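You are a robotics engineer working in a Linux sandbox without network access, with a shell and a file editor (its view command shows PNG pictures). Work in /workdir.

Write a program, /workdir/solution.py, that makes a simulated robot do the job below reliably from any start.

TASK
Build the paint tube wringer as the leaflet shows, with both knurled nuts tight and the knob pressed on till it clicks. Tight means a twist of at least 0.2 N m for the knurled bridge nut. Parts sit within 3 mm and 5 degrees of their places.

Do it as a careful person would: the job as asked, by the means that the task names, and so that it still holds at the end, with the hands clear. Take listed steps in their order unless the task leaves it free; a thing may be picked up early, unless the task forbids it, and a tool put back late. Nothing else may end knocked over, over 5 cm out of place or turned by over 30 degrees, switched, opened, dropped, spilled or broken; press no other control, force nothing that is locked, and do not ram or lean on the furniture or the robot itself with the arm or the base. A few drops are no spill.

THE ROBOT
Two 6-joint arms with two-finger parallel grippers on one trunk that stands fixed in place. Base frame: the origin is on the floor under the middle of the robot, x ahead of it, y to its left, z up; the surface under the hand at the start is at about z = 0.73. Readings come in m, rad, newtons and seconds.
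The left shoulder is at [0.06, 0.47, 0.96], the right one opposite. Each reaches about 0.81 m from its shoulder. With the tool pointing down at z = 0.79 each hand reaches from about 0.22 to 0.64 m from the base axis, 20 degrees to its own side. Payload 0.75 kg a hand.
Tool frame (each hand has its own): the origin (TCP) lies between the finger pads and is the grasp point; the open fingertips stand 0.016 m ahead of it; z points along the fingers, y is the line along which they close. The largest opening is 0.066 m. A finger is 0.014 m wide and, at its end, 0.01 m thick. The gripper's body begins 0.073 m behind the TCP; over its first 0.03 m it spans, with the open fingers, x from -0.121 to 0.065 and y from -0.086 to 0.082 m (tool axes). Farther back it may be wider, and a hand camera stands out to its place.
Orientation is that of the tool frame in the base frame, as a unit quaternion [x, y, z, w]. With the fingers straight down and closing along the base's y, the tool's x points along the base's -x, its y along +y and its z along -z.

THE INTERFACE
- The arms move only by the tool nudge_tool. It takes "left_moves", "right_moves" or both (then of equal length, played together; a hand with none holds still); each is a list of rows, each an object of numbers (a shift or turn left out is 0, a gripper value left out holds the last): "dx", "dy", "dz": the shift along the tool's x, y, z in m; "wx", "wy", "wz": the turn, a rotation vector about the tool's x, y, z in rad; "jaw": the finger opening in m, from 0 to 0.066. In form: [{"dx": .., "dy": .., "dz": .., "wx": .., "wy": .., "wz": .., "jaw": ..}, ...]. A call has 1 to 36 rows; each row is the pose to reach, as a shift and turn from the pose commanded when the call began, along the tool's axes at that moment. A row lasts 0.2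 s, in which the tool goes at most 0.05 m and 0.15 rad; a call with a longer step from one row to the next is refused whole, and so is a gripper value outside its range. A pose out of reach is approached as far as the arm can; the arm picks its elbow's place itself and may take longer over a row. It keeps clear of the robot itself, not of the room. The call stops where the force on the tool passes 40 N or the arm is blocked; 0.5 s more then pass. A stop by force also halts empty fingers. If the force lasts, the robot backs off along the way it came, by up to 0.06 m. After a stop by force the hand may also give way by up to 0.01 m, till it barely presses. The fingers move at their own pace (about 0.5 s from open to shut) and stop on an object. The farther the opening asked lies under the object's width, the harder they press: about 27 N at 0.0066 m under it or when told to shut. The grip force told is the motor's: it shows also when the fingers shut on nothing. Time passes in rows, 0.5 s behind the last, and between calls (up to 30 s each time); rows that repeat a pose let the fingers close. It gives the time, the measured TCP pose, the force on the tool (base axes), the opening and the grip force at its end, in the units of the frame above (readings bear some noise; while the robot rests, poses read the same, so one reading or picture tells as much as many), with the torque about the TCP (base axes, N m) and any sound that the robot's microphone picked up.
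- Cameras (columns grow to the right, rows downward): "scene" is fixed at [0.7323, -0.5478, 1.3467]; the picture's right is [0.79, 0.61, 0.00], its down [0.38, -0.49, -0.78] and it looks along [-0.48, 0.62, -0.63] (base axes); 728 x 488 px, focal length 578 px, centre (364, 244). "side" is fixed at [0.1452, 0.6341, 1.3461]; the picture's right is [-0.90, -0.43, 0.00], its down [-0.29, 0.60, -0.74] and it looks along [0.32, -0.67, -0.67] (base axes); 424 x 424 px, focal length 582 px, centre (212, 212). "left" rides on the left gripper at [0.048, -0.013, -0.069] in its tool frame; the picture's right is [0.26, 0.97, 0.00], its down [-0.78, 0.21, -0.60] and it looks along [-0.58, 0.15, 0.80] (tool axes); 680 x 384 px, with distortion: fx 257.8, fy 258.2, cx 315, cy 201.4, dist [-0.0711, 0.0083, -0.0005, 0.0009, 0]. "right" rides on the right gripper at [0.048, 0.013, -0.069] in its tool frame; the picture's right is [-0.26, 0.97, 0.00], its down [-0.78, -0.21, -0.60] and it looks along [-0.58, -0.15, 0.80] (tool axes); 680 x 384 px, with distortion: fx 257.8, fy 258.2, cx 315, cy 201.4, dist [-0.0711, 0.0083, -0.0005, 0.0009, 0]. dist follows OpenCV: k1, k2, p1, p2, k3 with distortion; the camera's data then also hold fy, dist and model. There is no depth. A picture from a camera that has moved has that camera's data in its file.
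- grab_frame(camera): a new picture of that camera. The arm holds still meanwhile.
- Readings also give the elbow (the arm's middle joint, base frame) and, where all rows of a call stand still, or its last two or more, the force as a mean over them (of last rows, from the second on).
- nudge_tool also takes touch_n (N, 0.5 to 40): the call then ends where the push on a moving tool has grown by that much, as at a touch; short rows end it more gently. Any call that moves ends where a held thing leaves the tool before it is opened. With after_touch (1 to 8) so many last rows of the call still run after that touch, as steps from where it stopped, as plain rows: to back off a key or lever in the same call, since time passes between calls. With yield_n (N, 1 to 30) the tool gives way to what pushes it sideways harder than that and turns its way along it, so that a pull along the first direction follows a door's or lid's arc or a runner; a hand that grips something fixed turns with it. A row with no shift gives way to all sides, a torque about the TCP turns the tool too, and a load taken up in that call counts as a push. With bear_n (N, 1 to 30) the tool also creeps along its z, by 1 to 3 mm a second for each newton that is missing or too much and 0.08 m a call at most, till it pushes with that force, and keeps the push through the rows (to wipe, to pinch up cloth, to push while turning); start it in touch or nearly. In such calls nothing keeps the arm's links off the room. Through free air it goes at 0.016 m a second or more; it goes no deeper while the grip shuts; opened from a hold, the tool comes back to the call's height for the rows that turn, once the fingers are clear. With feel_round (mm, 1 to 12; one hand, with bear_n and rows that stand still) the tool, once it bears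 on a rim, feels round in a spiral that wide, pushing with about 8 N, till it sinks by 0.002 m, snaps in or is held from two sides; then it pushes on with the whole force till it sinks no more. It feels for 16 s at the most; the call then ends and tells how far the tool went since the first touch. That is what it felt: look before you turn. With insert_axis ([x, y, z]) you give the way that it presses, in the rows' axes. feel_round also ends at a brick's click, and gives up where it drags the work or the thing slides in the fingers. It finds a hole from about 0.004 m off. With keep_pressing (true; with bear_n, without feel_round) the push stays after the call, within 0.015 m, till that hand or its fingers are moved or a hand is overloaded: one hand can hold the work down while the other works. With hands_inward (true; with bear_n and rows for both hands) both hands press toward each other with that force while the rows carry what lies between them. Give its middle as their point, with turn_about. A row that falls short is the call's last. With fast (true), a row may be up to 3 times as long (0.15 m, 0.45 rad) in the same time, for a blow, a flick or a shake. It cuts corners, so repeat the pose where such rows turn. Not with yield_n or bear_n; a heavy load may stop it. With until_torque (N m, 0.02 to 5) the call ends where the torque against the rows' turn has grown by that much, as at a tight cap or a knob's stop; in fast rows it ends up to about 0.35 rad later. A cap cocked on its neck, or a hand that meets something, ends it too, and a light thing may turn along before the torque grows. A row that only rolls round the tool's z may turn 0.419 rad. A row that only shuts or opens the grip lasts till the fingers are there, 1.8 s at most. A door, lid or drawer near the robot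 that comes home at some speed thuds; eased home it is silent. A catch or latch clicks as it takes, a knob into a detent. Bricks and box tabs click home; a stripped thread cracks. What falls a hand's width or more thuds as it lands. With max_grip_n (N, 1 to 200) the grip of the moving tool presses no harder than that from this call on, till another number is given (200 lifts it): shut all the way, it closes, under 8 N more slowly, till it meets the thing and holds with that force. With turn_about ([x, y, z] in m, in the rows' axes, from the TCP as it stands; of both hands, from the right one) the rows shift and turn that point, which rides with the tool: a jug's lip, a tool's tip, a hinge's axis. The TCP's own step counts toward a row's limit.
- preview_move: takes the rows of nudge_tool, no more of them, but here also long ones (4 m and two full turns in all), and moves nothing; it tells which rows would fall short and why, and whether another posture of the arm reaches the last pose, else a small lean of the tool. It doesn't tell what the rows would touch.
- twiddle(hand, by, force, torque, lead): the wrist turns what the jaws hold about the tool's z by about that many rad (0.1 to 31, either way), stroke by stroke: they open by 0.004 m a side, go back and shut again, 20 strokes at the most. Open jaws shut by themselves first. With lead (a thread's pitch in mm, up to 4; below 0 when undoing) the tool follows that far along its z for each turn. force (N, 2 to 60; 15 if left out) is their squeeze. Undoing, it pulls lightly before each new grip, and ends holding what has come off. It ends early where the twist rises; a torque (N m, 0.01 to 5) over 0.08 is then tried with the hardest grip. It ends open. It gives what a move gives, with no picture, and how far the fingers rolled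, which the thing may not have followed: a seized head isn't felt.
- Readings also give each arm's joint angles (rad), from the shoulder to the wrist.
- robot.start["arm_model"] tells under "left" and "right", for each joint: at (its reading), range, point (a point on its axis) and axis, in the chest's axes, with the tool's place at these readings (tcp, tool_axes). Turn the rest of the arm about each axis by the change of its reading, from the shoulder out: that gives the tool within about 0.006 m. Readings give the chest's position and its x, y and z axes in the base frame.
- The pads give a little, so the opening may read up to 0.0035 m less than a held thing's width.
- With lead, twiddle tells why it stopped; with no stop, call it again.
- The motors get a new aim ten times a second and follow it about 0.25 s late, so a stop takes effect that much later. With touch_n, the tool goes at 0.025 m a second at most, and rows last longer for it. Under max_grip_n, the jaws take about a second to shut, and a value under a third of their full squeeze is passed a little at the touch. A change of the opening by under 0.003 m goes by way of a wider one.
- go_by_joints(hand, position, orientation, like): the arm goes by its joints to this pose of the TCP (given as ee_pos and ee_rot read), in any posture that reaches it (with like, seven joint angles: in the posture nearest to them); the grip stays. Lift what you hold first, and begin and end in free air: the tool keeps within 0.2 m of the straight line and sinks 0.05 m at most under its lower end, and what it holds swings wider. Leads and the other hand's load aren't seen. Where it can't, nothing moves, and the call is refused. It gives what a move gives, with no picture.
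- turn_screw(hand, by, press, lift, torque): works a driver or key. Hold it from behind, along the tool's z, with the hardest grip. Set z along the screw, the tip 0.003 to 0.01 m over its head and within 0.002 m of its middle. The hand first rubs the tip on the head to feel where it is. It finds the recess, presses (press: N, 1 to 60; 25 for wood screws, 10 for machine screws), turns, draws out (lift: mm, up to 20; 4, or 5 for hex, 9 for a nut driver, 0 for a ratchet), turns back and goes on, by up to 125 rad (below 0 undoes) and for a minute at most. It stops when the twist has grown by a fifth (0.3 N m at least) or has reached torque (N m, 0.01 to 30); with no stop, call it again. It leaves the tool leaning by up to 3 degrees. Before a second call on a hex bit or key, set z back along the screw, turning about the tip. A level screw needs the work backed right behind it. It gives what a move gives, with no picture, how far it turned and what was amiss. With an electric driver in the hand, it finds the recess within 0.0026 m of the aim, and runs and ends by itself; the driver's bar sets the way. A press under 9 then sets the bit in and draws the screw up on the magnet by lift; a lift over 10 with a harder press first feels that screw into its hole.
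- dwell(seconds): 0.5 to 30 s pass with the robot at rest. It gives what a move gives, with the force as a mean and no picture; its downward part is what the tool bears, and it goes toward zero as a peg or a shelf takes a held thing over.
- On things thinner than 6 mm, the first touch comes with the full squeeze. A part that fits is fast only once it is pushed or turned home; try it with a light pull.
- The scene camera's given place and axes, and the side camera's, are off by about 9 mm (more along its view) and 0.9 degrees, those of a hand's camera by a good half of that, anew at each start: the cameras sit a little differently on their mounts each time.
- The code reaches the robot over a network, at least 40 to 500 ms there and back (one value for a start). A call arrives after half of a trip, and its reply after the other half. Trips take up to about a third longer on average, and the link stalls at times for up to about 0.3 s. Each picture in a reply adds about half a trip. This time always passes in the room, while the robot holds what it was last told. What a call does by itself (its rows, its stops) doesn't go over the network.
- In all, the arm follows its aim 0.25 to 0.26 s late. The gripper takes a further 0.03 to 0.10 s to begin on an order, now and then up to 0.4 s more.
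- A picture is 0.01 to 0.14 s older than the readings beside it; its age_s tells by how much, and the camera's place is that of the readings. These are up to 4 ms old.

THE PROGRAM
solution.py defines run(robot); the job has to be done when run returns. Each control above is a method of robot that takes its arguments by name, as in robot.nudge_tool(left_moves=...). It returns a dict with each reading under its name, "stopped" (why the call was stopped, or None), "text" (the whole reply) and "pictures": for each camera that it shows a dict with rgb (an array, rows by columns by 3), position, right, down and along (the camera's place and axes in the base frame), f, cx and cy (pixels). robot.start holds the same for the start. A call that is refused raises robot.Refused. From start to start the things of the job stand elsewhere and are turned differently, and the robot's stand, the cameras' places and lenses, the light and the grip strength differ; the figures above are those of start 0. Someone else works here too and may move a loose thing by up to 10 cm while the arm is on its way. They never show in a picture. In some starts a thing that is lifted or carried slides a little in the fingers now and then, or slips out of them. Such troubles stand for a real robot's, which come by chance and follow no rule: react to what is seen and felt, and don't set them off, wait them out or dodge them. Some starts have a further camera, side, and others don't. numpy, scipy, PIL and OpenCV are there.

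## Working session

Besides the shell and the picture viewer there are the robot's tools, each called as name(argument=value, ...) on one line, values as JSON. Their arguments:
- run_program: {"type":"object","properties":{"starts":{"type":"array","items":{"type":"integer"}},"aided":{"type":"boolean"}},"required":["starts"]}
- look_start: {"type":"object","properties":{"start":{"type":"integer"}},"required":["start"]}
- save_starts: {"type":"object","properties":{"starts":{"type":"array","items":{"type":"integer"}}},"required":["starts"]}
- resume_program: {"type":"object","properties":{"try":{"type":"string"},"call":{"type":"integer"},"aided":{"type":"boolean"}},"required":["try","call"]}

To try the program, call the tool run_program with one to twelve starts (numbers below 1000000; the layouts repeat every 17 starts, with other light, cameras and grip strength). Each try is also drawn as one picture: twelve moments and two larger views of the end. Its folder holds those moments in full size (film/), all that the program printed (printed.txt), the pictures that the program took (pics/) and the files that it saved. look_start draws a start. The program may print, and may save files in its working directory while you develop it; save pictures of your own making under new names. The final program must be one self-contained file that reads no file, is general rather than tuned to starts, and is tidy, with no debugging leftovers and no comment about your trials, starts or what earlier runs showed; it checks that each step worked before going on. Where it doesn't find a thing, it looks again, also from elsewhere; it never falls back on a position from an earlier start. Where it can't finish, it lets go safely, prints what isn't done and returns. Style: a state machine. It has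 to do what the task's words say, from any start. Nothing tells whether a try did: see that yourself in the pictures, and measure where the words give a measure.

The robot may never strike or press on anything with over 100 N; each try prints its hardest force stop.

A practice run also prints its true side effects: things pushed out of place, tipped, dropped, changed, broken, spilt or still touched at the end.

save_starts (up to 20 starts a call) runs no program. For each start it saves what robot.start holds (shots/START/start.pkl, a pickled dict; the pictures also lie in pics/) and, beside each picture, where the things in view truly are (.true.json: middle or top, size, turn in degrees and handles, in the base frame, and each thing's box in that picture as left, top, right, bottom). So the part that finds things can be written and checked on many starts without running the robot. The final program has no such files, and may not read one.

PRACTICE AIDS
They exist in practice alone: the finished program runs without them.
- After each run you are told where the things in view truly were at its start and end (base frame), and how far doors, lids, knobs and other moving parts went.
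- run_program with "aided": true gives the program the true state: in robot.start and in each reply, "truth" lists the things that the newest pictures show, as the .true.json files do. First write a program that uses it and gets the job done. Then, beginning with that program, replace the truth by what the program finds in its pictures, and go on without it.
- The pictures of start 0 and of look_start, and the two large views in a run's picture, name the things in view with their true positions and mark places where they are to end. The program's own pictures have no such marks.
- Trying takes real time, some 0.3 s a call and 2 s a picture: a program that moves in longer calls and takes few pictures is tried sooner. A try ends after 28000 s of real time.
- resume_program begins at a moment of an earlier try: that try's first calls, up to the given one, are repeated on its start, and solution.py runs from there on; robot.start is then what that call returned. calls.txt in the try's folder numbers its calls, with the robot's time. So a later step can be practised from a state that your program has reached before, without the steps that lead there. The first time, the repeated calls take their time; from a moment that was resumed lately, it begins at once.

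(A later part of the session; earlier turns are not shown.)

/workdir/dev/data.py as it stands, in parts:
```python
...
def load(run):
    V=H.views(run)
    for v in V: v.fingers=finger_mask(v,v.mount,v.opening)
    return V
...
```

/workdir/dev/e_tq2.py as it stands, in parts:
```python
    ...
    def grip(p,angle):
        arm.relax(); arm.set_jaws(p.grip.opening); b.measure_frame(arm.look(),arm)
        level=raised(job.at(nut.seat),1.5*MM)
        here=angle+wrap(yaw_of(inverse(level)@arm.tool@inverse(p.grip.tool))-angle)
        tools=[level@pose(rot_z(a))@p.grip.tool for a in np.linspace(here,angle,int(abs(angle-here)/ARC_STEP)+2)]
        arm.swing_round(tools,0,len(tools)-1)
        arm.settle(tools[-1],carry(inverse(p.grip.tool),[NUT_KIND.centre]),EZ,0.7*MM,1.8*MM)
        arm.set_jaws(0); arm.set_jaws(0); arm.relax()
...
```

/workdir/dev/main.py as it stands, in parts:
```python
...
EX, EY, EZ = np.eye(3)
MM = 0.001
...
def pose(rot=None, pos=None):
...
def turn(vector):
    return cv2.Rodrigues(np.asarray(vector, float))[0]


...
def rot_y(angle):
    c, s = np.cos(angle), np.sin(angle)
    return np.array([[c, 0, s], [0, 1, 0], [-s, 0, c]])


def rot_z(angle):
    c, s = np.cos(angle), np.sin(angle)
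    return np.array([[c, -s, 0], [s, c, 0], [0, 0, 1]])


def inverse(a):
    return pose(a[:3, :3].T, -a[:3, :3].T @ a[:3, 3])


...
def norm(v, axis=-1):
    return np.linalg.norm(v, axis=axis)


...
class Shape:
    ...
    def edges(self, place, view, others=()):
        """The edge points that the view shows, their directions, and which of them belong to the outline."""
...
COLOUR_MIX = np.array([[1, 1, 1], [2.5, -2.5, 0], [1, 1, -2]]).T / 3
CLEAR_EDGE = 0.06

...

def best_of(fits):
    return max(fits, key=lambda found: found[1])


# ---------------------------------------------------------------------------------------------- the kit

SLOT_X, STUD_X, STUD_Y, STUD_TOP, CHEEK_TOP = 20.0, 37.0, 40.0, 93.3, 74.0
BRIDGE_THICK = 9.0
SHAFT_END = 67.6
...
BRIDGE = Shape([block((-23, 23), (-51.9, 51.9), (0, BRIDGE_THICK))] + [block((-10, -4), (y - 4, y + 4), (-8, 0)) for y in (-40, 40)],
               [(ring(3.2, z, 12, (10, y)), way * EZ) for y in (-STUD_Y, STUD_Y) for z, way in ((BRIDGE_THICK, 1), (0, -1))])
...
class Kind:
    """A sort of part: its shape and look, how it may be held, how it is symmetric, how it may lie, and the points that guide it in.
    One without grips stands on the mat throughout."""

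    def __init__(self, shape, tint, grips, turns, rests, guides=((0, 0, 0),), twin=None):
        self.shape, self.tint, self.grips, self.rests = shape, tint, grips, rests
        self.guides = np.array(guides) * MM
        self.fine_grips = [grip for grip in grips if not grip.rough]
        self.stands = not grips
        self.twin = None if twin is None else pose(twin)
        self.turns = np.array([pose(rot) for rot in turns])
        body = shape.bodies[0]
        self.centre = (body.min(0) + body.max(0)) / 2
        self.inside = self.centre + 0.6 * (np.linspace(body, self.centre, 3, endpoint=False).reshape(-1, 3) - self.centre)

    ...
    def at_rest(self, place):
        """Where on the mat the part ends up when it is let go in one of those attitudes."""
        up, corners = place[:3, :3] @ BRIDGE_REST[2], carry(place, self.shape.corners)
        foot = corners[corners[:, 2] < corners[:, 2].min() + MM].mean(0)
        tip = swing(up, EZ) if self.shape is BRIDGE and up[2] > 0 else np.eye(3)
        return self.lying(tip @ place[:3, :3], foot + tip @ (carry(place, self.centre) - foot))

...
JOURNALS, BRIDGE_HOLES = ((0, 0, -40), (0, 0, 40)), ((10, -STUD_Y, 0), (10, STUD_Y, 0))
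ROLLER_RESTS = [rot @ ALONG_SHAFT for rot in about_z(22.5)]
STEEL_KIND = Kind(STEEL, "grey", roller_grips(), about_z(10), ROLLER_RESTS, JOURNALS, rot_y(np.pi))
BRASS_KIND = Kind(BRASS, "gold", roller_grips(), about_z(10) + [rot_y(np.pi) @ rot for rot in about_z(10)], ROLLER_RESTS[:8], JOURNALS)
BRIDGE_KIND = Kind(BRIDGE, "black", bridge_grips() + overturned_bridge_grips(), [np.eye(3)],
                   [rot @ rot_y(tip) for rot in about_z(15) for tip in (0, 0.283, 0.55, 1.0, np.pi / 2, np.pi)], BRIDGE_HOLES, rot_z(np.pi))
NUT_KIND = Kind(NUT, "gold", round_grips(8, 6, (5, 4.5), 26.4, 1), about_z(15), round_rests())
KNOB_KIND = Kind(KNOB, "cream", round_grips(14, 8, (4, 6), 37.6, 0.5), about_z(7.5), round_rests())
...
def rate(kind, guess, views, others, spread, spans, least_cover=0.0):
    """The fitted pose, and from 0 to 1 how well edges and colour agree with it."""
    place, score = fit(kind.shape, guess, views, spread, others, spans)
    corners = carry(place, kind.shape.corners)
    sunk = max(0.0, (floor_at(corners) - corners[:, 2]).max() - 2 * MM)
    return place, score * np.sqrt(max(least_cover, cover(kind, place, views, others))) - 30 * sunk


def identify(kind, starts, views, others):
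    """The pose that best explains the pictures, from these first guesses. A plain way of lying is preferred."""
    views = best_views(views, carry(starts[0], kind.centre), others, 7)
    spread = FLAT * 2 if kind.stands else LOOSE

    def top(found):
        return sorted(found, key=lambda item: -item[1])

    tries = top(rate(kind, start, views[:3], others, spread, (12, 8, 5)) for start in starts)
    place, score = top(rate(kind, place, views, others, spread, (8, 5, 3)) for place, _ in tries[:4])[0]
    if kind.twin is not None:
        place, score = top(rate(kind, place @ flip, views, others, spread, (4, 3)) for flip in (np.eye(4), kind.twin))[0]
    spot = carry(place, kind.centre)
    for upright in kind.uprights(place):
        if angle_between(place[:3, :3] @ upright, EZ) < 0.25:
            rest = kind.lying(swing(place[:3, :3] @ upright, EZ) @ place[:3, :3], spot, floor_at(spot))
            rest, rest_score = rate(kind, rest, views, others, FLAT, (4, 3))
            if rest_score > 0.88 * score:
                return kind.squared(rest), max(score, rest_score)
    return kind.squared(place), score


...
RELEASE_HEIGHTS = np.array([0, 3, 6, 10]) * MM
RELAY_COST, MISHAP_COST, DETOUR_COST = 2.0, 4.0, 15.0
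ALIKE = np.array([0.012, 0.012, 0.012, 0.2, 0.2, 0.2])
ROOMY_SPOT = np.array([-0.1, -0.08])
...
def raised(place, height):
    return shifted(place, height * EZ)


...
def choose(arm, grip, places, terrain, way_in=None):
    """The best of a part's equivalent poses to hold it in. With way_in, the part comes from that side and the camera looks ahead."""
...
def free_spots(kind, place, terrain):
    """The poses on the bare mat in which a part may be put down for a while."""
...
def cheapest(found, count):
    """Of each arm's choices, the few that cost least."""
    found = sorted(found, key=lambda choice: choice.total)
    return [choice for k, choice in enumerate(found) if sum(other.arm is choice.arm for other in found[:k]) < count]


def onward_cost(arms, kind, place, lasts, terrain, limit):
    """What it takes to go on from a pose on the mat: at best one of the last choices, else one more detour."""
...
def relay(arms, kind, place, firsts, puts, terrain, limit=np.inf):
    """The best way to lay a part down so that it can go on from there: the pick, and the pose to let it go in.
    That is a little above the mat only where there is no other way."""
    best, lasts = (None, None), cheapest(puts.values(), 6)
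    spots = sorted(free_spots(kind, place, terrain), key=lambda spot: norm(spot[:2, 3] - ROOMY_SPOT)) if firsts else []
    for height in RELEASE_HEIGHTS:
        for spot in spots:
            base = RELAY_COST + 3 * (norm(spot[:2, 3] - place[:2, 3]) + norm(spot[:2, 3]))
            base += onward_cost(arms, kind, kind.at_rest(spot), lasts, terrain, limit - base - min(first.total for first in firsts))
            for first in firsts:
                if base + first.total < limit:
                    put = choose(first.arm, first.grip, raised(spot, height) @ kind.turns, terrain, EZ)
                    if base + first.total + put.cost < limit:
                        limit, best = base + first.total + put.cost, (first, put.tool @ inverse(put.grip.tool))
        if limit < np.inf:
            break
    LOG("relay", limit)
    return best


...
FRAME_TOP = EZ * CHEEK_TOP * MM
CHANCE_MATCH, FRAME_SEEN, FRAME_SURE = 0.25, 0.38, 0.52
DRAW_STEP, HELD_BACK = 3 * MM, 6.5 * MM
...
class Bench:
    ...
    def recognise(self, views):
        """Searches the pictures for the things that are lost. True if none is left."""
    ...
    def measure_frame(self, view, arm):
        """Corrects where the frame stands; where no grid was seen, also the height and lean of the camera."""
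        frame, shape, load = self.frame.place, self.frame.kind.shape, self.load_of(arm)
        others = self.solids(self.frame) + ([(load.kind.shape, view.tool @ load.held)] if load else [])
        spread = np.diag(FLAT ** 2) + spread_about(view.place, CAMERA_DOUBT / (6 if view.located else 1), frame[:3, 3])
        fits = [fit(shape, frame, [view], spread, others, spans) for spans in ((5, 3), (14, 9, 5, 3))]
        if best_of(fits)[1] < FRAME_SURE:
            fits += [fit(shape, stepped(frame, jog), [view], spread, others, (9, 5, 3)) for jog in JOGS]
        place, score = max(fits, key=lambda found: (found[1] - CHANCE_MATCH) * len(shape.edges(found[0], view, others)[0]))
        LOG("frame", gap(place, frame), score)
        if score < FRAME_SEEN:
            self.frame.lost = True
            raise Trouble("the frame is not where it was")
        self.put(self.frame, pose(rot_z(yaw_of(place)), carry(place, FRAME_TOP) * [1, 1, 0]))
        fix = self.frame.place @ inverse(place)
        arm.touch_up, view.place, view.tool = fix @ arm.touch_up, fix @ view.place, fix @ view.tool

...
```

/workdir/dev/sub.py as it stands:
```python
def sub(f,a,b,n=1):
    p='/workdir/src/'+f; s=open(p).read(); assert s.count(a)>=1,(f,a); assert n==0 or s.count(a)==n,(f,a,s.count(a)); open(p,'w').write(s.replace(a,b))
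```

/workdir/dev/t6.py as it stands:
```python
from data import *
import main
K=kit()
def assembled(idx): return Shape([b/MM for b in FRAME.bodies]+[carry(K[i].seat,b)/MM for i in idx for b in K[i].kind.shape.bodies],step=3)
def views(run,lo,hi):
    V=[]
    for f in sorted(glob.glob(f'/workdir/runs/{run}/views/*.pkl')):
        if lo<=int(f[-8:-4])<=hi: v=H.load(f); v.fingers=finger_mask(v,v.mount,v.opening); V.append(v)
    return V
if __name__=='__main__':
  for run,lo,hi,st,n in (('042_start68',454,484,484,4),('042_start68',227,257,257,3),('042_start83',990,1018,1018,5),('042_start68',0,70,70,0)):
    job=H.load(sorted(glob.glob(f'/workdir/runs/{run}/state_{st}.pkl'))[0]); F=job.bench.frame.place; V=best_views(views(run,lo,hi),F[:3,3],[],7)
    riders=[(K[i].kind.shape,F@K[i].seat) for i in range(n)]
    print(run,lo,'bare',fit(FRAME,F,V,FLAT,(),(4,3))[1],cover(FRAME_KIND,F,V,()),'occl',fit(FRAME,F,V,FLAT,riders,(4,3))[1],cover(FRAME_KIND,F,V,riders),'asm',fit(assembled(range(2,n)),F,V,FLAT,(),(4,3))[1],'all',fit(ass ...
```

```bash
cd /workdir; grep -vE "settle|candidates|found (frame|steel|brass|knob|bridge|right)|relay|slide|frame \[|unlocated" runs/050_start90/log.txt | cut -c1-170 | tail -62
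```

```text
76 found left nut <-61.9,-145.8,-0.0 y-0 t0> 0.71
76 == state 76 looked t=206.7
76 tip -111 <4.3,-142.4,53.9 y101 t57>
81 measure left nut [-0.2 0.0 0.0|-0.1 -0.1 -0.3] 0.571
84 at grip left nut [-0.6 -0.2 -0.2|-0.2 0.1 0.1] [-2 -2.3 2.4]
87 load left nut [-0.0 0.1 0.1|-0.2 -0.0 -0.0] 0.527 0.565 0.0257
92 !! heard: thud, thud
92 == state 92 upset t=283.8
92 == state 92 recover
130 found left nut <136.1,-157.9,-0.0 y-0 t0> 0.687
166 == state 166 lower_in
166 plan 2.07 left <29.2,-125.6,23.1 y-79 t6> <26.9,15.2,88.5 y-90 t0>
172 measure bridge [-0.1 0.2 -0.0|0.1 -0.2 -0.1] 0.565
177 at grip bridge [0.3 0.1 -0.7|0.2 -0.1 -0.2] [0.7 -0.4 -0.2]
180 load bridge [-0.1 0.2 0.3|-0.1 -0.1 -0.1] 0.729 0.719 0.0455
183 load bridge [0.2 0.0 0.1|0.2 -0.2 -0.0] 0.776 0.783 0.0455
204 load bridge [-0.0 0.0 0.1|0.1 -0.3 0.0] 0.784 0.784 0.0455
204 threaded [0.123 -0.381 -0.177] 0.162
208 seated bridge [0.1 -0.4 -0.2|0.2 -0.1 -0.1] 0.801
208 == state 208 start_nut
208 plan inf left <43.3,194.9,47.2 y-179 t9> None
211 measure left nut [0.5 -2.3 0.1|-0.0 -0.1 -1.8] 0.334
214 at grip left nut [0.5 -0.7 0.3|0.0 0.1 -0.2] [0.7 -0.1 0.9]
217 TROUBLE the left nut left the fingers
217 == state 217 recover
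255 found left nut <136.1,-157.9,-0.0 y-0 t0> 0.667
255 == state 255 start_nut
255 plan inf left <54.7,155.6,43.7 y-1 t29> None
260 measure left nut [4.7 0.2 -0.1|-0.0 0.0 0.3] 0.372
263 at grip left nut [0.2 -0.0 0.7|0.1 0.0 -0.2] [0.9 1.1 1]
266 TROUBLE the left nut left the fingers
266 == state 266 recover
304 found left nut <136.2,-157.9,-0.0 y-0 t0> 0.675
304 == state 304 start_nut
304 plan inf left <28.5,155.1,42.5 y2 t32> None
309 measure left nut [-1.1 0.3 0.1|-0.0 0.1 0.3] 0.478
313 at grip left nut [-0.6 -0.2 -0.3|-0.0 -0.2 0.0] [-1.3 1.4 1.9]
316 TROUBLE the left nut left the fingers
316 == state 316 recover
354 found left nut <136.1,-157.8,-0.0 y-0 t0> 0.671
354 == state 354 start_nut
354 plan inf left <28.1,154.4,42.6 y-179 t35> None
359 measure left nut [-2.6 1.2 -0.1|0.0 -0.1 2.0] 0.193
366 found left nut <44.3,165.8,33.1 y-91 t88> 0.567
366 plan inf left <21.3,162.0,47.9 y166 t46> None
369 measure left nut [1.5 -1.8 0.1|-0.0 0.1 0.4] 0.116
376 found left nut <43.8,167.6,31.2 y-90 t88> 0.588
376 plan inf left <20.8,163.5,45.7 y166 t46> None
380 measure left nut [3.8 -0.4 0.3|-0.0 0.1 0.7] 0.12
387 found left nut <44.1,168.0,31.0 y-91 t86> 0.598
387 plan inf left <32.2,168.2,43.7 y179 t16> None
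390 measure left nut [-2.2 0.7 -0.0|0.0 -0.1 -0.9] 0.361
395 at grip left nut [-0.3 -0.2 -0.6|-0.1 0.5 0.3] [-2.2 0.4 0.4]
398 TROUBLE the left nut left the fingers
398 == state 398 recover
437 found left nut <136.2,-157.9,-0.0 y-0 t0> 0.665
437 == state 437 start_nut
437 plan inf left <35.8,170.5,48.9 y-6 t2> None
441 measure left nut [3.3 0.5 -0.1|0.0 0.3 1.8] 0.309
444 at grip left nut [-0.6 -0.2 -0.3|-0.0 -0.0 0.1] [1.1 -0.2 1.3]
447 TROUBLE the left nut left the fingers
447 == state 447 give_up
```

```bash
cd /workdir; for s in 95 84; do echo == $s; grep -vE "settle|candidates|found (frame|steel|brass|knob|bridge|right)|relay|slide|frame \[|unlocated" runs/050_start$s/log.txt | grep -E "tip|!!|TROUBLE|found left|plan|lay" | cut -c1-330 | tail -22; done
```

```text
== 95
72 found left nut <88.9,-37.7,-0.0 y-0 t0> 0.798
86 lay left nut <-105.0,-75.0,0.0 y-45 t0>
95 tip -111 <-109.2,-77.5,51.6 y-15 t57>
113 !! left hand out of reach, approached as far as the arm can: row 4 (row 4: the arm would meet the robot's body; short by 0.009 m and 0.0 rad)
113 TROUBLE a pose was out of reach
116 !! left hand out of reach, approached as far as the arm can: row 2 (row 2: the arm would meet the robot's body; short by 0.006 m and 0.0 rad)
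116 TROUBLE a pose was out of reach
119 !! left hand out of reach, approached as far as the arm can: row 2 (row 2: the arm would meet the robot's body; short by 0.006 m and 0.0 rad)
119 TROUBLE a pose was out of reach
156 found left nut <17.3,-293.9,-8.0 y-0 t0> 0.702
156 plan 1.63 left <13.2,-118.9,22.3 y-2 t23> <24.9,-4.4,89.8 y94 t24>
189 plan 7.68 left <-105.0,-77.0,21.4 y165 t55> <32.4,46.2,102.1 y-52 t35>
== 84
76 found left nut <124.0,56.2,-0.0 y-0 t0> 0.745
76 tip -111 <-99.3,70.7,53.9 y45 t57>
97 !! left hand out of reach, approached as far as the arm can: row 4 (row 4: the arm would meet the robot's body; short by 0.009 m and 0.0 rad)
97 TROUBLE a pose was out of reach
136 found left nut <-96.6,72.4,14.0 y180 t0> 0.674
136 plan 5.83 right <37.1,-277.3,17.2 y-86 t6> None
148 lay bridge <-105.0,-111.2,6.6 y-90 t16>
149 !! stopped in row 1 (right hand): the held thing left the tool; the commanded pose is now the measured one
149 TROUBLE stopped in row 1 (right hand): the held thing left the tool; the commanded pose is now the measured one
186 found left nut <-96.6,72.4,14.0 y180 t0> 0.692
186 plan 5.93 right <39.2,-279.2,16.9 y-90 t6> None
202 lay bridge <-70.0,-111.2,9.6 y-90 t16>
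210 plan 0.493 left <-72.2,-113.4,21.6 y-1 t10> <25.1,-1.3,89.2 y91 t13>
247 plan inf left <-101.7,63.5,18.3 y60 t40> None
256 lay left nut <-105.0,-103.5,13.9 y-171 t90>
272 found left nut <-98.0,-104.0,14.2 y3 t88> 0.636
272 plan inf right <-97.3,-119.7,23.6 y93 t38> None
283 lay left nut <-111.4,-106.1,13.9 y126 t90>
298 found left nut <-112.1,-106.2,13.3 y43 t90> 0.667
298 plan inf right <-101.1,-118.0,23.1 y133 t40> None
307 lay left nut <-140.0,-187.5,0.0 y105 t0>
316 plan 0.0226 left <-138.1,-184.3,19.0 y-105 t10> <35.9,41.8,102.0 y-52 t10>
```

```bash
cd /workdir; for s in 93 99; do echo == $s; grep -vE "settle|candidates|found (frame|steel|brass|knob|right)|relay|slide|frame \[|unlocated" runs/050_start$s/log.txt | awk '$1>80' | cut -c1-150 | grep -vE "== state|threaded|seated" | tail -48; done
```

```text
== 93
82 at grip bridge [0.6 0.5 0.3|0.4 0.1 -0.4] [0.5 1.1 1.2]
85 load bridge [-0.4 -0.1 0.2|0.1 -0.0 -0.5] 0.716 0.716 0.0455
123 found bridge <69.4,-162.1,9.8 y128 t0> 0.59
123 found left nut <107.2,-103.8,-0.0 y-0 t0> 0.723
123 plan 6.81 right <81.2,-155.4,25.0 y-143 t13> None
127 measure bridge [0.1 0.1 -0.2|0.1 -0.2 0.1] 0.497
136 at grip bridge [-1.0 0.9 1.5|-0.0 0.1 -0.0] [-0.6 0.8 0.7]
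139 load bridge [-0.1 -0.1 -0.0|-0.1 0.5 -0.5] 0.618 0.617 0.0457
139 lay bridge <-35.9,-150.9,6.6 y45 t16>
141 load bridge [0.0 0.0 0.1|-0.0 -0.1 0.1] 0.604 0.6 0.0457
144 laid [0.4 2.9 2.2|0.6 -0.2 -0.1] [-2.2 -2.4 0.9]
147 plan 0.295 left <-33.8,-146.3,20.8 y135 t6> <25.2,0.2,88.3 y90 t10>
151 measure bridge [-2.2 -0.5 -2.8|-0.3 0.6 1.9] 0.34
160 at grip bridge [0.8 -1.1 1.7|-0.2 -0.2 -0.1] [1.5 -1.1 9.5]
163 TROUBLE the bridge left the fingers
200 found bridge <-42.0,-140.7,9.0 y46 t0> 0.575
200 found left nut <107.2,-103.8,-0.0 y0 t0> 0.711
200 plan inf right <-6.2,-175.6,19.9 y-44 t38> None
204 measure bridge [-0.5 0.7 -0.4|0.2 0.1 -0.0] 0.567
207 at grip bridge [-0.4 -0.6 -0.7|-0.0 -0.0 -0.1] [-1.5 -3.8 1.6]
209 !! stopped in row 4 (right hand): the held thing left the tool; the commanded pose is now the measured one
209 TROUBLE stopped in row 4 (right hand): the held thing left the tool; the commanded pose is now the measured one
244 found bridge <-42.3,-141.9,9.0 y46 t0> 0.559
244 found left nut <107.2,-103.8,-0.0 y0 t0> 0.676
244 plan inf right <-6.6,-177.0,19.9 y-44 t38> None
249 measure bridge [-0.6 0.8 -0.4|0.2 0.1 -0.1] 0.575
252 at grip bridge [0.4 -0.4 0.1|0.1 0.1 -0.1] [-1.1 -1.4 1.3]
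255 load bridge [-0.4 0.0 -0.6|-0.1 0.0 -0.2] 0.56 0.559 0.0454
255 lay bridge <0.0,-154.4,50.9 y-180 t78>
258 load bridge [0.0 0.1 0.0|-0.0 0.2 0.1] 0.706 0.709 0.0454
261 laid [0.0 -0.7 0.1|0.1 0.1 0.0] [-2.3 -1.2 0.1]
271 found bridge <-4.8,-204.8,6.6 y179 t16> 0.515
271 plan 0.774 left <-7.2,-201.8,22.1 y87 t16> <25.1,-2.9,89.6 y-87 t18>
275 measure bridge [0.1 -0.2 -0.6|-0.2 -0.1 -0.1] 0.723
279 at grip bridge [0.2 -0.2 -1.3|0.2 0.0 -0.1] [-2.9 5.1 1.6]
282 load bridge [-0.3 0.4 -0.3|-0.1 -0.2 -0.1] 0.777 0.777 0.0459
286 load bridge [0.8 -0.6 2.0|6.3 -0.2 -1.0] 0.695 0.783 0.0457
303 load bridge [0.0 0.1 -0.1|0.6 -0.1 -0.1] 0.753 0.754 0.0457
== 99
180 lay left nut <-105.0,-66.0,13.9 y-120 t90>
181 !! stopped in row 11 (left hand): the held thing left the tool; the commanded pose is now the measured one
181 TROUBLE stopped in row 11 (left hand): the held thing left the tool; the commanded pose is now the measured one
220 found left nut <120.1,35.1,-0.0 y0 t0> 0.689
220 plan inf left <111.8,115.7,18.3 y-75 t40> None
224 measure left nut [0.1 -0.1 -0.3|0.3 0.1 -0.1] 0.463
229 at grip left nut [-0.3 -0.1 -1.1|0.6 -0.5 -0.2] [-1.7 2.2 2.7]
232 load left nut [-0.6 0.2 0.8|-0.6 0.2 -0.0] 0.546 0.609 0.0261
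232 lay left nut <-105.0,-66.0,13.9 y-102 t90>
235 load left nut [0.2 -0.1 0.0|0.1 0.2 -0.1] 0.51 0.52 0.0257
238 laid [0.8 0.8 -0.2|-0.3 -0.1 0.0] [-1.7 2.4 1.2]
248 found left nut <-103.9,-65.3,13.6 y1 t89> 0.702
248 plan inf right <-103.5,-81.7,23.0 y91 t41> None
253 measure left nut [0.3 -0.6 0.1|-0.2 -0.0 -1.4] 0.644
258 at grip left nut [-0.1 0.7 -0.6|-0.2 0.6 0.1] [-1.8 -1.6 0.7]
261 load left nut [0.3 0.0 -0.3|-0.0 -0.4 -0.0] 0.596 0.589 0.0258
261 lay left nut <-105.0,-66.0,13.9 y48 t90>
263 load left nut [-0.1 -0.0 0.1|0.0 -0.1 -0.0] 0.599 0.602 0.0258
266 laid [-0.2 -0.2 0.7|0.0 -0.1 -0.2] [-1.3 -3.8 5.1]
276 found left nut <-105.4,-65.7,12.7 y0 t89> 0.645
276 plan inf right <-105.4,-82.0,22.3 y90 t41> None
279 measure left nut [0.1 0.1 0.2|-0.1 -0.0 -0.8] 0.635
282 at grip left nut [0.3 0.3 -0.7|0.0 0.3 -0.4] [-1.5 -1.7 1.4]
285 load left nut [-0.5 -0.1 -0.0|0.3 -0.2 -0.1] 0.565 0.546 0.0255
285 lay left nut <-105.0,-66.0,13.9 y56 t90>
287 load left nut [0.4 -0.0 -0.7|0.1 -0.1 -0.1] 0.594 0.594 0.0255
290 laid [0.1 0.6 0.6|0.2 0.0 -0.1] [-1.3 -1.5 1.2]
300 found left nut <-105.0,-65.7,12.6 y0 t89> 0.658
300 plan inf right <-104.9,-81.9,22.2 y90 t41> None
303 measure left nut [0.0 0.1 0.2|0.0 -0.0 -0.4] 0.648
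309 at grip left nut [0.1 -0.0 1.2|-0.1 -0.0 -0.1] [2.2 2.5 -2.4]
312 load left nut [0.3 0.0 -0.4|0.0 -0.0 -0.1] 0.572 0.579 0.0257
312 lay left nut <-105.0,-37.5,-0.0 y105 t0>
315 load left nut [-1.8 0.4 2.4|-1.1 -2.3 0.0] 0.555 0.626 0.0256
318 laid [0.1 0.2 0.3|-0.3 -0.2 -0.2] [-1.5 -2.8 1.8]
321 plan 1.37 left <-105.3,-36.5,18.5 y120 t5> <36.3,39.6,101.5 y-145 t5>
326 measure left nut [-0.3 0.5 -0.1|0.0 -0.1 0.1] 0.71
331 at grip left nut [-0.1 0.5 0.3|0.3 0.2 -0.0] [-0.6 0.8 -0.3]
334 load left nut [0.1 0.2 0.3|-0.0 0.1 -0.0] 0.754 0.76 0.0264
335 !! stopped in row 7 (left hand): the held thing left the tool; the commanded pose is now the measured one
335 TROUBLE stopped in row 7 (left hand): the held thing left the tool; the commanded pose is now the measured one
373 found left nut <120.1,35.1,-0.0 y0 t0> 0.689
373 plan 1.37 left <-104.1,-35.0,18.5 y120 t5> <36.4,39.6,101.5 y-145 t5>
377 measure left nut [-0.2 -0.0 -0.1|0.0 -0.2 -0.2] 0.694
381 at grip left nut [-0.3 -0.5 -0.7|0.0 0.2 0.0] [2.2 -1.5 -0.8]
384 load left nut [-0.1 0.2 -0.3|-0.1 0.1 -0.0] 0.756 0.759 0.0265
387 load left nut [-0.1 -0.0 0.1|0.2 0.1 -0.0] 0.761 0.763 0.0265
399 load left nut [0.1 -0.0 0.1|0.1 -0.1 -0.0] 0.758 0.762 0.0265
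```

```bash
cd /workdir/dev; cat > /tmp/e.py <<'X'
from sub import sub
sub('50_planning.py','''    """The best way to lay a part down so that it can go on from there: the pick, and the pose to let it go in.
    That is a little above the mat only where there is no other way."""
    best, lasts = (None, None), cheapest(puts.values(), 6)
    spots = sorted(free_spots(kind, place, terrain), key=lambda spot: norm(spot[:2, 3] - ROOMY_SPOT)) if firsts else []
    for height in RELEASE_HEIGHTS:
        for spot in spots:
            base = RELAY_COST + 3 * (norm(spot[:2, 3] - place[:2, 3]) + norm(spot[:2, 3]))
            base += onward_cost(arms, kind, kind.at_rest(spot), lasts, terrain, limit - base - min(first.total for first in firsts))
            for first in firsts:
                if base + first.total < limit:
                    put = choose(first.arm, first.grip, raised(spot, height) @ kind.turns, terrain, EZ)
                    if base + first.total + put.cost < limit:
                        limit, best = base + first.total + put.cost, (first, put.tool @ inverse(put.grip.tool))
        if limit < np.inf:
            break
''','''    """The best way to lay a part down so that it can go on from there: the pick, and the pose to let it go in, at need just above the mat."""
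    best, lasts = (None, None), cheapest(puts.values(), 6)
    for spot in sorted(free_spots(kind, place, terrain), key=lambda spot: norm(spot[:2, 3] - ROOMY_SPOT)) if firsts else ():
        base = RELAY_COST + 3 * (norm(spot[:2, 3] - place[:2, 3]) + norm(spot[:2, 3]))
        base += onward_cost(arms, kind, kind.at_rest(spot), lasts, terrain, limit - base - min(first.total for first in firsts))
        for height, first in product(RELEASE_HEIGHTS, firsts):
            cost = base + first.total + FALL_COST * height
            if cost < limit:
                put = choose(first.arm, first.grip, raised(spot, height) @ kind.turns, terrain, EZ)
                if cost + put.cost < limit:
                    limit, best = cost + put.cost, (first, put.tool @ inverse(put.grip.tool))
''')
sub('50_planning.py','RELAY_COST, MISHAP_COST, DETOUR_COST = 2.0, 4.0, 15.0','RELAY_COST, MISHAP_COST, DETOUR_COST, FALL_COST = 2.0, 4.0, 15.0, 2.5 / MM')
sub('35_kinds.py','''and the points that guide it in.
    One without''','''and the points that guide it in.
    Its twins are the turned poses that look much like it. One without''')
sub('35_kinds.py','guides=((0, 0, 0),), twin=None):','guides=((0, 0, 0),), twins=()):')
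sub('35_kinds.py','''        self.twin = None if twin is None else pose(twin)
''','')
sub('35_kinds.py','''        self.inside = self.centre''','''        self.twins = [pose(rot, self.centre - rot @ self.centre) for rot in twins]
        self.inside = self.centre''')
sub('35_kinds.py','JOURNALS, rot_y(np.pi))','JOURNALS, [rot_y(np.pi)])')
sub('35_kinds.py','''np.pi / 2, np.pi)], BRIDGE_HOLES, rot_z(np.pi))''','''np.pi / 2, np.pi)],
                   BRIDGE_HOLES, [turn(np.pi * axis) for axis in np.eye(3)])''')
sub('40_search.py','''    if kind.twin is not None:
        place, score = top(rate(kind, place @ flip, views, others, spread, (4, 3)) for flip in (np.eye(4), kind.twin))[0]
''','''    if kind.twins:
        fits = [rate(kind, place @ twin, views, others, spread, (4, 3)) for twin in [np.eye(4), *kind.twins]]
        place, score = most_telling(kind.shape, fits, views, others)
''')
sub('25_shapes.py','''def best_of(fits):
    return max(fits, key=lambda found: found[1])
''','''def best_of(fits):
    return max(fits, key=lambda found: found[1])


def most_telling(shape, fits, views, others):
    """The fit that explains the most edges beyond those that would match by chance."""
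    return max(fits, key=lambda found: (found[1] - CHANCE_MATCH) * sum(len(shape.edges(found[0], view, others)[0]) for view in views))
''')
sub('25_shapes.py','CLEAR_EDGE = 0.06','CLEAR_EDGE, CHANCE_MATCH = 0.06, 0.25')
sub('60_bench.py','CHANCE_MATCH, FRAME_SEEN, FRAME_SURE = 0.25, 0.38, 0.52','FRAME_SEEN, FRAME_SURE = 0.38, 0.52')
sub('60_bench.py','place, score = max(fits, key=lambda found: (found[1] - CHANCE_MATCH) * len(shape.edges(found[0], view, others)[0]))','place, score = most_telling(shape, fits, [view], others)')
X
PYTHONPATH=.:$PYTHONPATH python3 /tmp/e.py; (cd ..; ./build.sh); cat t18.py; cat > /tmp/f.py <<'X'
from data import *
import main,time
keep=main.most_telling
def mt(shape,fits,views,others):
    if shape is BRIDGE: print('   ',[(round(f[1],3),sum(len(shape.edges(f[0],v,others)[0]) for v in views),round(f[0][2,2],1)) for f in fits])
    return keep(shape,fits,views,others)
main.most_telling=mt
run='050_start93'; job=H.load(sorted(glob.glob(f'/workdir/runs/{run}/state_8*.pkl'))[0]); b=job.bench
for lo,hi in ((0,76),(88,123),(163,200),(262,271)):
    V=[v for v in load(run) if lo<v.call<=hi and v.located]
    for p in b.things: p.lost=True; p.arm=None
    b.recognise(V[-36:]); print(hi,H.fmt(b.parts[2].place),b.parts[2].place[2,2])
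X
PYTHONPATH=.:$PYTHONPATH python3 /tmp/f.py
```

```text
# replays the first search of runs and compares with the logged finds
from t6 import *
import time
for run in sys.argv[1:]:
    st=sorted(int(f.split('_')[-1][:-4]) for f in glob.glob(f'/workdir/runs/{run}/state_*.pkl'))[0]
    job=H.load(f'/workdir/runs/{run}/state_{st}.pkl'); b=job.bench; V=[v for v in views(run,0,st) if v.located]; old=[p.place for p in b.things]; o=[]
    main.LOG=lambda *a: o.append((a[1],a[2],a[3])) if a[0]=='found' else 0
    for p in b.things: p.lost=True; p.place=None
    t=time.time(); ok=b.recognise(V[-36:])
    print(run,ok,' '.join(f'{n[:3]} {s:.2f}/{min(norm((p-q)[:3,3]) for q in old)*1e3:.1f}' for n,p,s in o),f'{time.time()-t:.0f}s',flush=True)Traceback (most recent call last):
  File "/tmp/f.py", line 12, in <module>
    b.recognise(V[-36:]); print(hi,H.fmt(b.parts[2].place),b.parts[2].place[2,2])
    ~~~~~~~~~~~^^^^^^^^^
  File "/workdir/dev/main.py", line 1558, in recognise
    for other, (place, score) in zip(alike, search(part.kind, views, self.solids(), len(alike), hints, possible)):
                                            ~~~~~~^^^^^^^^^^^^^^^^^^^^^^^^^^^^^^^^^^^^^^^^^^^^^^^^^^^^^^^^^^^^^^
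  File "/workdir/dev/main.py", line 1145, in search
    place, score = identify(kind, starts, views, others)
                   ~~~~~~~~^^^^^^^^^^^^^^^^^^^^^^^^^^^^^
  File "/workdir/dev/main.py", line 1121, in identify
    if kind.twins:
       ^^^^^^^^^^
AttributeError: 'Kind' object has no attribute 'twins'. Did you mean: 'twin'?
```

```bash
cd /workdir; ls; cat /tmp/f.py; cat dev/t18.py; cat build.sh; diff -r src src_ctx10 | head -300
```

```text
build.sh
dev
pics
runs
shots
solution.py
src
src_ctx10
src_ctx8
src_ctx9
start0
v
from data import *
import main,time
keep=main.most_telling
def mt(shape,fits,views,others):
    if shape is BRIDGE: print('   ',[(round(f[1],3),sum(len(shape.edges(f[0],v,others)[0]) for v in views),round(f[0][2,2],1)) for f in fits])
    return keep(shape,fits,views,others)
main.most_telling=mt
run='050_start93'; job=H.load(sorted(glob.glob(f'/workdir/runs/{run}/state_8*.pkl'))[0]); b=job.bench
for lo,hi in ((0,76),(88,123),(163,200),(262,271)):
    V=[v for v in load(run) if lo<v.call<=hi and v.located]
    for p in b.things: p.lost=True; p.arm=None
    b.recognise(V[-36:]); print(hi,H.fmt(b.parts[2].place),b.parts[2].place[2,2])
# replays the first search of runs and compares with the logged finds
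from t6 import *
import time
for run in sys.argv[1:]:
    st=sorted(int(f.split('_')[-1][:-4]) for f in glob.glob(f'/workdir/runs/{run}/state_*.pkl'))[0]
    job=H.load(f'/workdir/runs/{run}/state_{st}.pkl'); b=job.bench; V=[v for v in views(run,0,st) if v.located]; old=[p.place for p in b.things]; o=[]
    main.LOG=lambda *a: o.append((a[1],a[2],a[3])) if a[0]=='found' else 0
    for p in b.things: p.lost=True; p.place=None
    t=time.time(); ok=b.recognise(V[-36:])
    print(run,ok,' '.join(f'{n[:3]} {s:.2f}/{min(norm((p-q)[:3,3]) for q in old)*1e3:.1f}' for n,p,s in o),f'{time.time()-t:.0f}s',flush=True)
#!/bin/bash
# dev/main.py = src with LOG lines; dev/final.py = the same without them
cd /workdir; cat src/[0-9]*.py > dev/main.py; grep -v '^\s*LOG(' dev/main.py > dev/final.py
cat >> dev/main.py <<'X'

def LOG(*a): pass
X
python3 -m py_compile dev/main.py dev/final.py
diff -r src/25_shapes.py src_ctx10/25_shapes.py
94c94
< CLEAR_EDGE, CHANCE_MATCH = 0.06, 0.25
---
> CLEAR_EDGE = 0.06
146,150d145
< 
< 
< def most_telling(shape, fits, views, others):
<     """The fit that explains the most edges beyond those that would match by chance."""
<     return max(fits, key=lambda found: (found[1] - CHANCE_MATCH) * sum(len(shape.edges(found[0], view, others)[0]) for view in views))
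diff -r src/35_kinds.py src_ctx10/35_kinds.py
21c21
<     Its twins are the turned poses that look much like it. One without grips stands on the mat throughout."""
---
>     One without grips stands on the mat throughout."""
23c23
<     def __init__(self, shape, tint, grips, turns, rests, guides=((0, 0, 0),), twins=()):
---
>     def __init__(self, shape, tint, grips, turns, rests, guides=((0, 0, 0),), twin=None):
27a28
>         self.twin = None if twin is None else pose(twin)
31d31
<         self.twins = [pose(rot, self.centre - rot @ self.centre) for rot in twins]
115c115
<     on_back = [grip_from_above(rot_z(side * np.pi / 2) @ rot_y(np.pi), (0, along, 4.5), floor, 46, 55, lean, skew, 3.5 - floor + abs(skew) / 3, rough=True)
---
>     on_back = [grip_from_above(rot_z(side * np.pi / 2) @ rot_y(np.pi), (0, along, 4.5), floor, 46, 55, lean, cost=3.5 - floor, rough=True)
117c117
<                for skew in (0, -8, 8, -15, 15) for along in (0, -38, 38) if abs(lean) < 30 or along * side * lean < 0]
---
>                for along in (0, -38, 38) if abs(lean) < 30 or along * side * lean < 0]
142c142
< STEEL_KIND = Kind(STEEL, "grey", roller_grips(), about_z(10), ROLLER_RESTS, JOURNALS, [rot_y(np.pi)])
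---
> STEEL_KIND = Kind(STEEL, "grey", roller_grips(), about_z(10), ROLLER_RESTS, JOURNALS, rot_y(np.pi))
145,146c145
<                    [rot @ rot_y(tip) for rot in about_z(15) for tip in (0, 0.283, 0.55, 1.0, np.pi / 2, np.pi)],
<                    BRIDGE_HOLES, [turn(np.pi * axis) for axis in np.eye(3)])
---
>                    [rot @ rot_y(tip) for rot in about_z(15) for tip in (0, 0.283, 0.55, 1.0, np.pi / 2, np.pi)], BRIDGE_HOLES, rot_z(np.pi))
diff -r src/40_search.py src_ctx10/40_search.py
83,85c83,84
<     if kind.twins:
<         fits = [rate(kind, place @ twin, views, others, spread, (4, 3)) for twin in [np.eye(4), *kind.twins]]
<         place, score = most_telling(kind.shape, fits, views, others)
---
>     if kind.twin is not None:
>         place, score = top(rate(kind, place @ flip, views, others, spread, (4, 3)) for flip in (np.eye(4), kind.twin))[0]
diff -r src/50_planning.py src_ctx10/50_planning.py
18,19c18
< RELEASE_HEIGHTS = np.array([0, 3, 6, 10]) * MM
< RELAY_COST, MISHAP_COST, DETOUR_COST, FALL_COST = 2.0, 4.0, 15.0, 2.5 / MM
---
> RELAY_COST, MISHAP_COST, DETOUR_COST = 2.0, 4.0, 15.0
187,188c186,187
< def relay(arms, kind, place, firsts, puts, terrain, limit=np.inf):
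<     """The best way to lay a part down so that it can go on from there: the pick, and the pose to let it go in, at need just above the mat."""
---
> def relay(arms, kind, place, firsts, puts, terrain, limit=np.inf, height=0.0):
>     """The best way to lay a part down, from this height, so that it can go on from there: the pick, and the pose to let it go in."""
193,195c192,193
<         for height, first in product(RELEASE_HEIGHTS, firsts):
<             cost = base + first.total + FALL_COST * height
<             if cost < limit:
---
>         for first in firsts:
>             if base + first.total < limit:
197,198c195,196
<                 if cost + put.cost < limit:
<                     limit, best = cost + put.cost, (first, put.tool @ inverse(put.grip.tool))
---
>                 if base + first.total + put.cost < limit:
>                     limit, best = base + first.total + put.cost, (first, put.tool @ inverse(put.grip.tool))
diff -r src/60_bench.py src_ctx10/60_bench.py
9a10
> RELEASE_HEIGHTS = np.array([0, 3, 6, 10]) * MM
14c15
< FRAME_SEEN, FRAME_SURE = 0.38, 0.52
---
> CHANCE_MATCH, FRAME_SEEN, FRAME_SURE = 0.25, 0.38, 0.52
225c226
<         place, score = most_telling(shape, fits, [view], others)
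---
>         place, score = max(fits, key=lambda found: (found[1] - CHANCE_MATCH) * len(shape.edges(found[0], view, others)[0]))
316,318c317,322
<         _, spot = relay(self.arms, part.kind, part.place, [hold], puts, Terrain(self.solids(), self.mishaps))
<         LOG("lay", part.name, spot)
<         if spot is None:
---
>         for height in RELEASE_HEIGHTS:
>             _, spot = relay(self.arms, part.kind, part.place, [hold], puts, Terrain(self.solids(), self.mishaps), height=height)
>             LOG("lay", part.name, spot)
>             if spot is not None:
>                 break
>         else:
diff -r src/70_job.py src_ctx10/70_job.py
13c13
< LONGEST_SWING, MOST_TURNS, MOST_FIRM_STROKES = 14, 14, 24
---
> LONGEST_SWING, MOST_TURNS, MOST_FIRM_STROKES = 14, 14, 12
124d123
<                 print(f"The {nut.name} is tight, at a twist of {max(twists):.2f} N m.")
```

```bash
cd /workdir; ./build.sh; cd dev; sed -i 's/^keep=main.most_telling/main.Kind.twins=()\nkeep=main.most_telling/' /tmp/f.py; sed -i 's/^import time$/import time\nmain.Kind.twins=()/' t18.py; sed -n 1,30p t6.py; cat data.py | head -40; time PYTHONPATH=.:$PYTHONPATH python3 /tmp/f.py
```

```text
from data import *
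import main
K=kit()
def assembled(idx): return Shape([b/MM for b in FRAME.bodies]+[carry(K[i].seat,b)/MM for i in idx for b in K[i].kind.shape.bodies],step=3)
def views(run,lo,hi):
    V=[]
    for f in sorted(glob.glob(f'/workdir/runs/{run}/views/*.pkl')):
        if lo<=int(f[-8:-4])<=hi: v=H.load(f); v.fingers=finger_mask(v,v.mount,v.opening); V.append(v)
    return V
if __name__=='__main__':
  for run,lo,hi,st,n in (('042_start68',454,484,484,4),('042_start68',227,257,257,3),('042_start83',990,1018,1018,5),('042_start68',0,70,70,0)):
    job=H.load(sorted(glob.glob(f'/workdir/runs/{run}/state_{st}.pkl'))[0]); F=job.bench.frame.place; V=best_views(views(run,lo,hi),F[:3,3],[],7)
    riders=[(K[i].kind.shape,F@K[i].seat) for i in range(n)]
    print(run,lo,'bare',fit(FRAME,F,V,FLAT,(),(4,3))[1],cover(FRAME_KIND,F,V,()),'occl',fit(FRAME,F,V,FLAT,riders,(4,3))[1],cover(FRAME_KIND,F,V,riders),'asm',fit(assembled(range(2,n)),F,V,FLAT,(),(4,3))[1],'all',fit(assembled(range(n)),F,V,FLAT,(),(4,3))[1])
import sys; sys.path.insert(0,'/workdir/dev')
from exp import *
from mont import mont
import layouts,glob
def load(run):
    V=H.views(run)
    for v in V: v.fingers=finger_mask(v,v.mount,v.opening)
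    return V
def true_things(s):
    T=layouts.things(s%17); m=np.array([t for t in T if 'mat' in t['name']][0]['centre']); m[2]=0.738
    return [(t['name'],np.array(t['centre'])-m,t) for t in T]
def overlay(v,items,size=(340,260),zoom=None,centre=None,draw=True,gamma=0.7):
    sh,pl=items[0]; px=v.project(carry(pl,sh.corners)); c=(px.min(0)+px.max(0))/2 if centre is None else v.project(np.array(centre))
    z=zoom or min(6,0.85*min(np.array(size)/(px.max(0)-px.min(0))))
    M=np.array([[z,0,size[0]/2-z*c[0]],[0,z,size[1]/2-z*c[1]]])
    im=cv2.warpAffine((255*(v.rgb[...,::-1]/255)**gamma).astype(np.uint8),M,size,flags=cv2.INTER_CUBIC)
    for k,(sh,pl) in enumerate(items if draw else []):
        P,T,o=sh.edges(pl,v,items[:k]+items[k+1:])
        for p,oo in zip(v.project(P)@M[:,:2].T+M[:,2],o): cv2.circle(im,tuple((p*8).round().astype(int)),6,(255,255,0) if oo else (0,255,0),-1,cv2.LINE_AA,3)
    return im
def refine(build,P,groups,free,iters=6,spread=None,span=4):
    """groups: [[pose, views, others]]; refines the named params together with the poses"""
    P=dict(P)
    for it in range(iters):
        sh=build(**P); V0=sh.corners
        # barycentric weights of samples
        W=np.zeros((len(sh.points),len(V0)))
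        for i,(p,t) in enumerate(zip(sh.points,sh.tangents)):
            on=np.nonzero(norm(np.cross(V0-p,t))<2e-7)[0]; s=(V0[on]-p)@t
            if (s<0).any() and (s>0).any():
                a=on[s<0][s[s<0].argmax()]; b=on[s>0][s[s>0].argmin()]; sa,sb=s[s<0].max(),s[s>0].min(); W[i,a]=sb/(sb-sa); W[i,b]=-sa/(sb-sa)
        hole=W.sum(1)==0; D=[]
        for k in free:
            s2=build(**{**P,k:P[k]+0.01}); d=W@(s2.corners-V0)/0.01
            if hole.any(): d[hole]=(s2.points[-hole.sum():]-sh.points[hole])/0.01
            D.append(d)
        D=np.array(D); N=np.eye(len(free))/1.5**2; g=np.zeros(len(free)); sc=[]
        for G in groups:
            sp=G[3] if len(G)>3 else spread
            G[0],s=fit(sh,G[0],G[1],sp,G[2],spans=(span,3)); sc.append(s); pl=G[0]; A=[];b=[];w=[]
    [(np.float64(0.036), 1733, np.float64(0.7)), (np.float64(0.036), 1745, np.float64(-0.7)), (np.float64(0.034), 1692, np.float64(-0.7)), (np.float64(0.034), 1736, np.float64(0.7))]
    [(np.float64(0.521), 1600, np.float64(1.0)), (np.float64(0.422), 1991, np.float64(-1.0)), (np.float64(0.385), 2002, np.float64(-1.0)), (np.float64(0.444), 1588, np.float64(1.0))]
76 <93.9,-166.7,9.8 y-82 t2> 0.9994007664007879
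    [(np.float64(-0.003), 1077, np.float64(1.0)), (np.float64(0.087), 1428, np.float64(-1.0)), (np.float64(0.088), 1411, np.float64(-1.0)), (np.float64(0.008), 1083, np.float64(1.0))]
    [(np.float64(0.59), 1278, np.float64(1.0)), (np.float64(0.581), 1574, np.float64(-1.0)), (np.float64(0.482), 1571, np.float64(-1.0)), (np.float64(0.548), 1274, np.float64(1.0))]
123 <69.4,-162.2,18.7 y128 t0> -0.9999933322171997
    [(np.float64(0.016), 1567, np.float64(-1.0)), (np.float64(0.018), 1246, np.float64(1.0)), (np.float64(0.02), 1237, np.float64(1.0)), (np.float64(0.017), 1553, np.float64(-1.0))]
    [(np.float64(0.575), 1725, np.float64(-1.0)), (np.float64(0.386), 1358, np.float64(1.0)), (np.float64(0.336), 1360, np.float64(1.0)), (np.float64(0.453), 1716, np.float64(-1.0))]
200 <-42.0,-140.7,9.0 y46 t0> -0.9999999999999999
    [(np.float64(-0.392), 826, np.float64(-0.9)), (np.float64(-0.438), 670, np.float64(0.9)), (np.float64(-0.442), 666, np.float64(0.9)), (np.float64(-0.432), 826, np.float64(-0.9))]
    [(np.float64(0.515), 609, np.float64(1.0)), (np.float64(0.391), 807, np.float64(-1.0)), (np.float64(0.351), 807, np.float64(-1.0)), (np.float64(0.346), 609, np.float64(1.0))]
271 <-4.8,-204.8,6.6 y179 t16> 0.9602220479350471
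real	1m14.331s
user	1m14.802s
sys	0m0.640s
```

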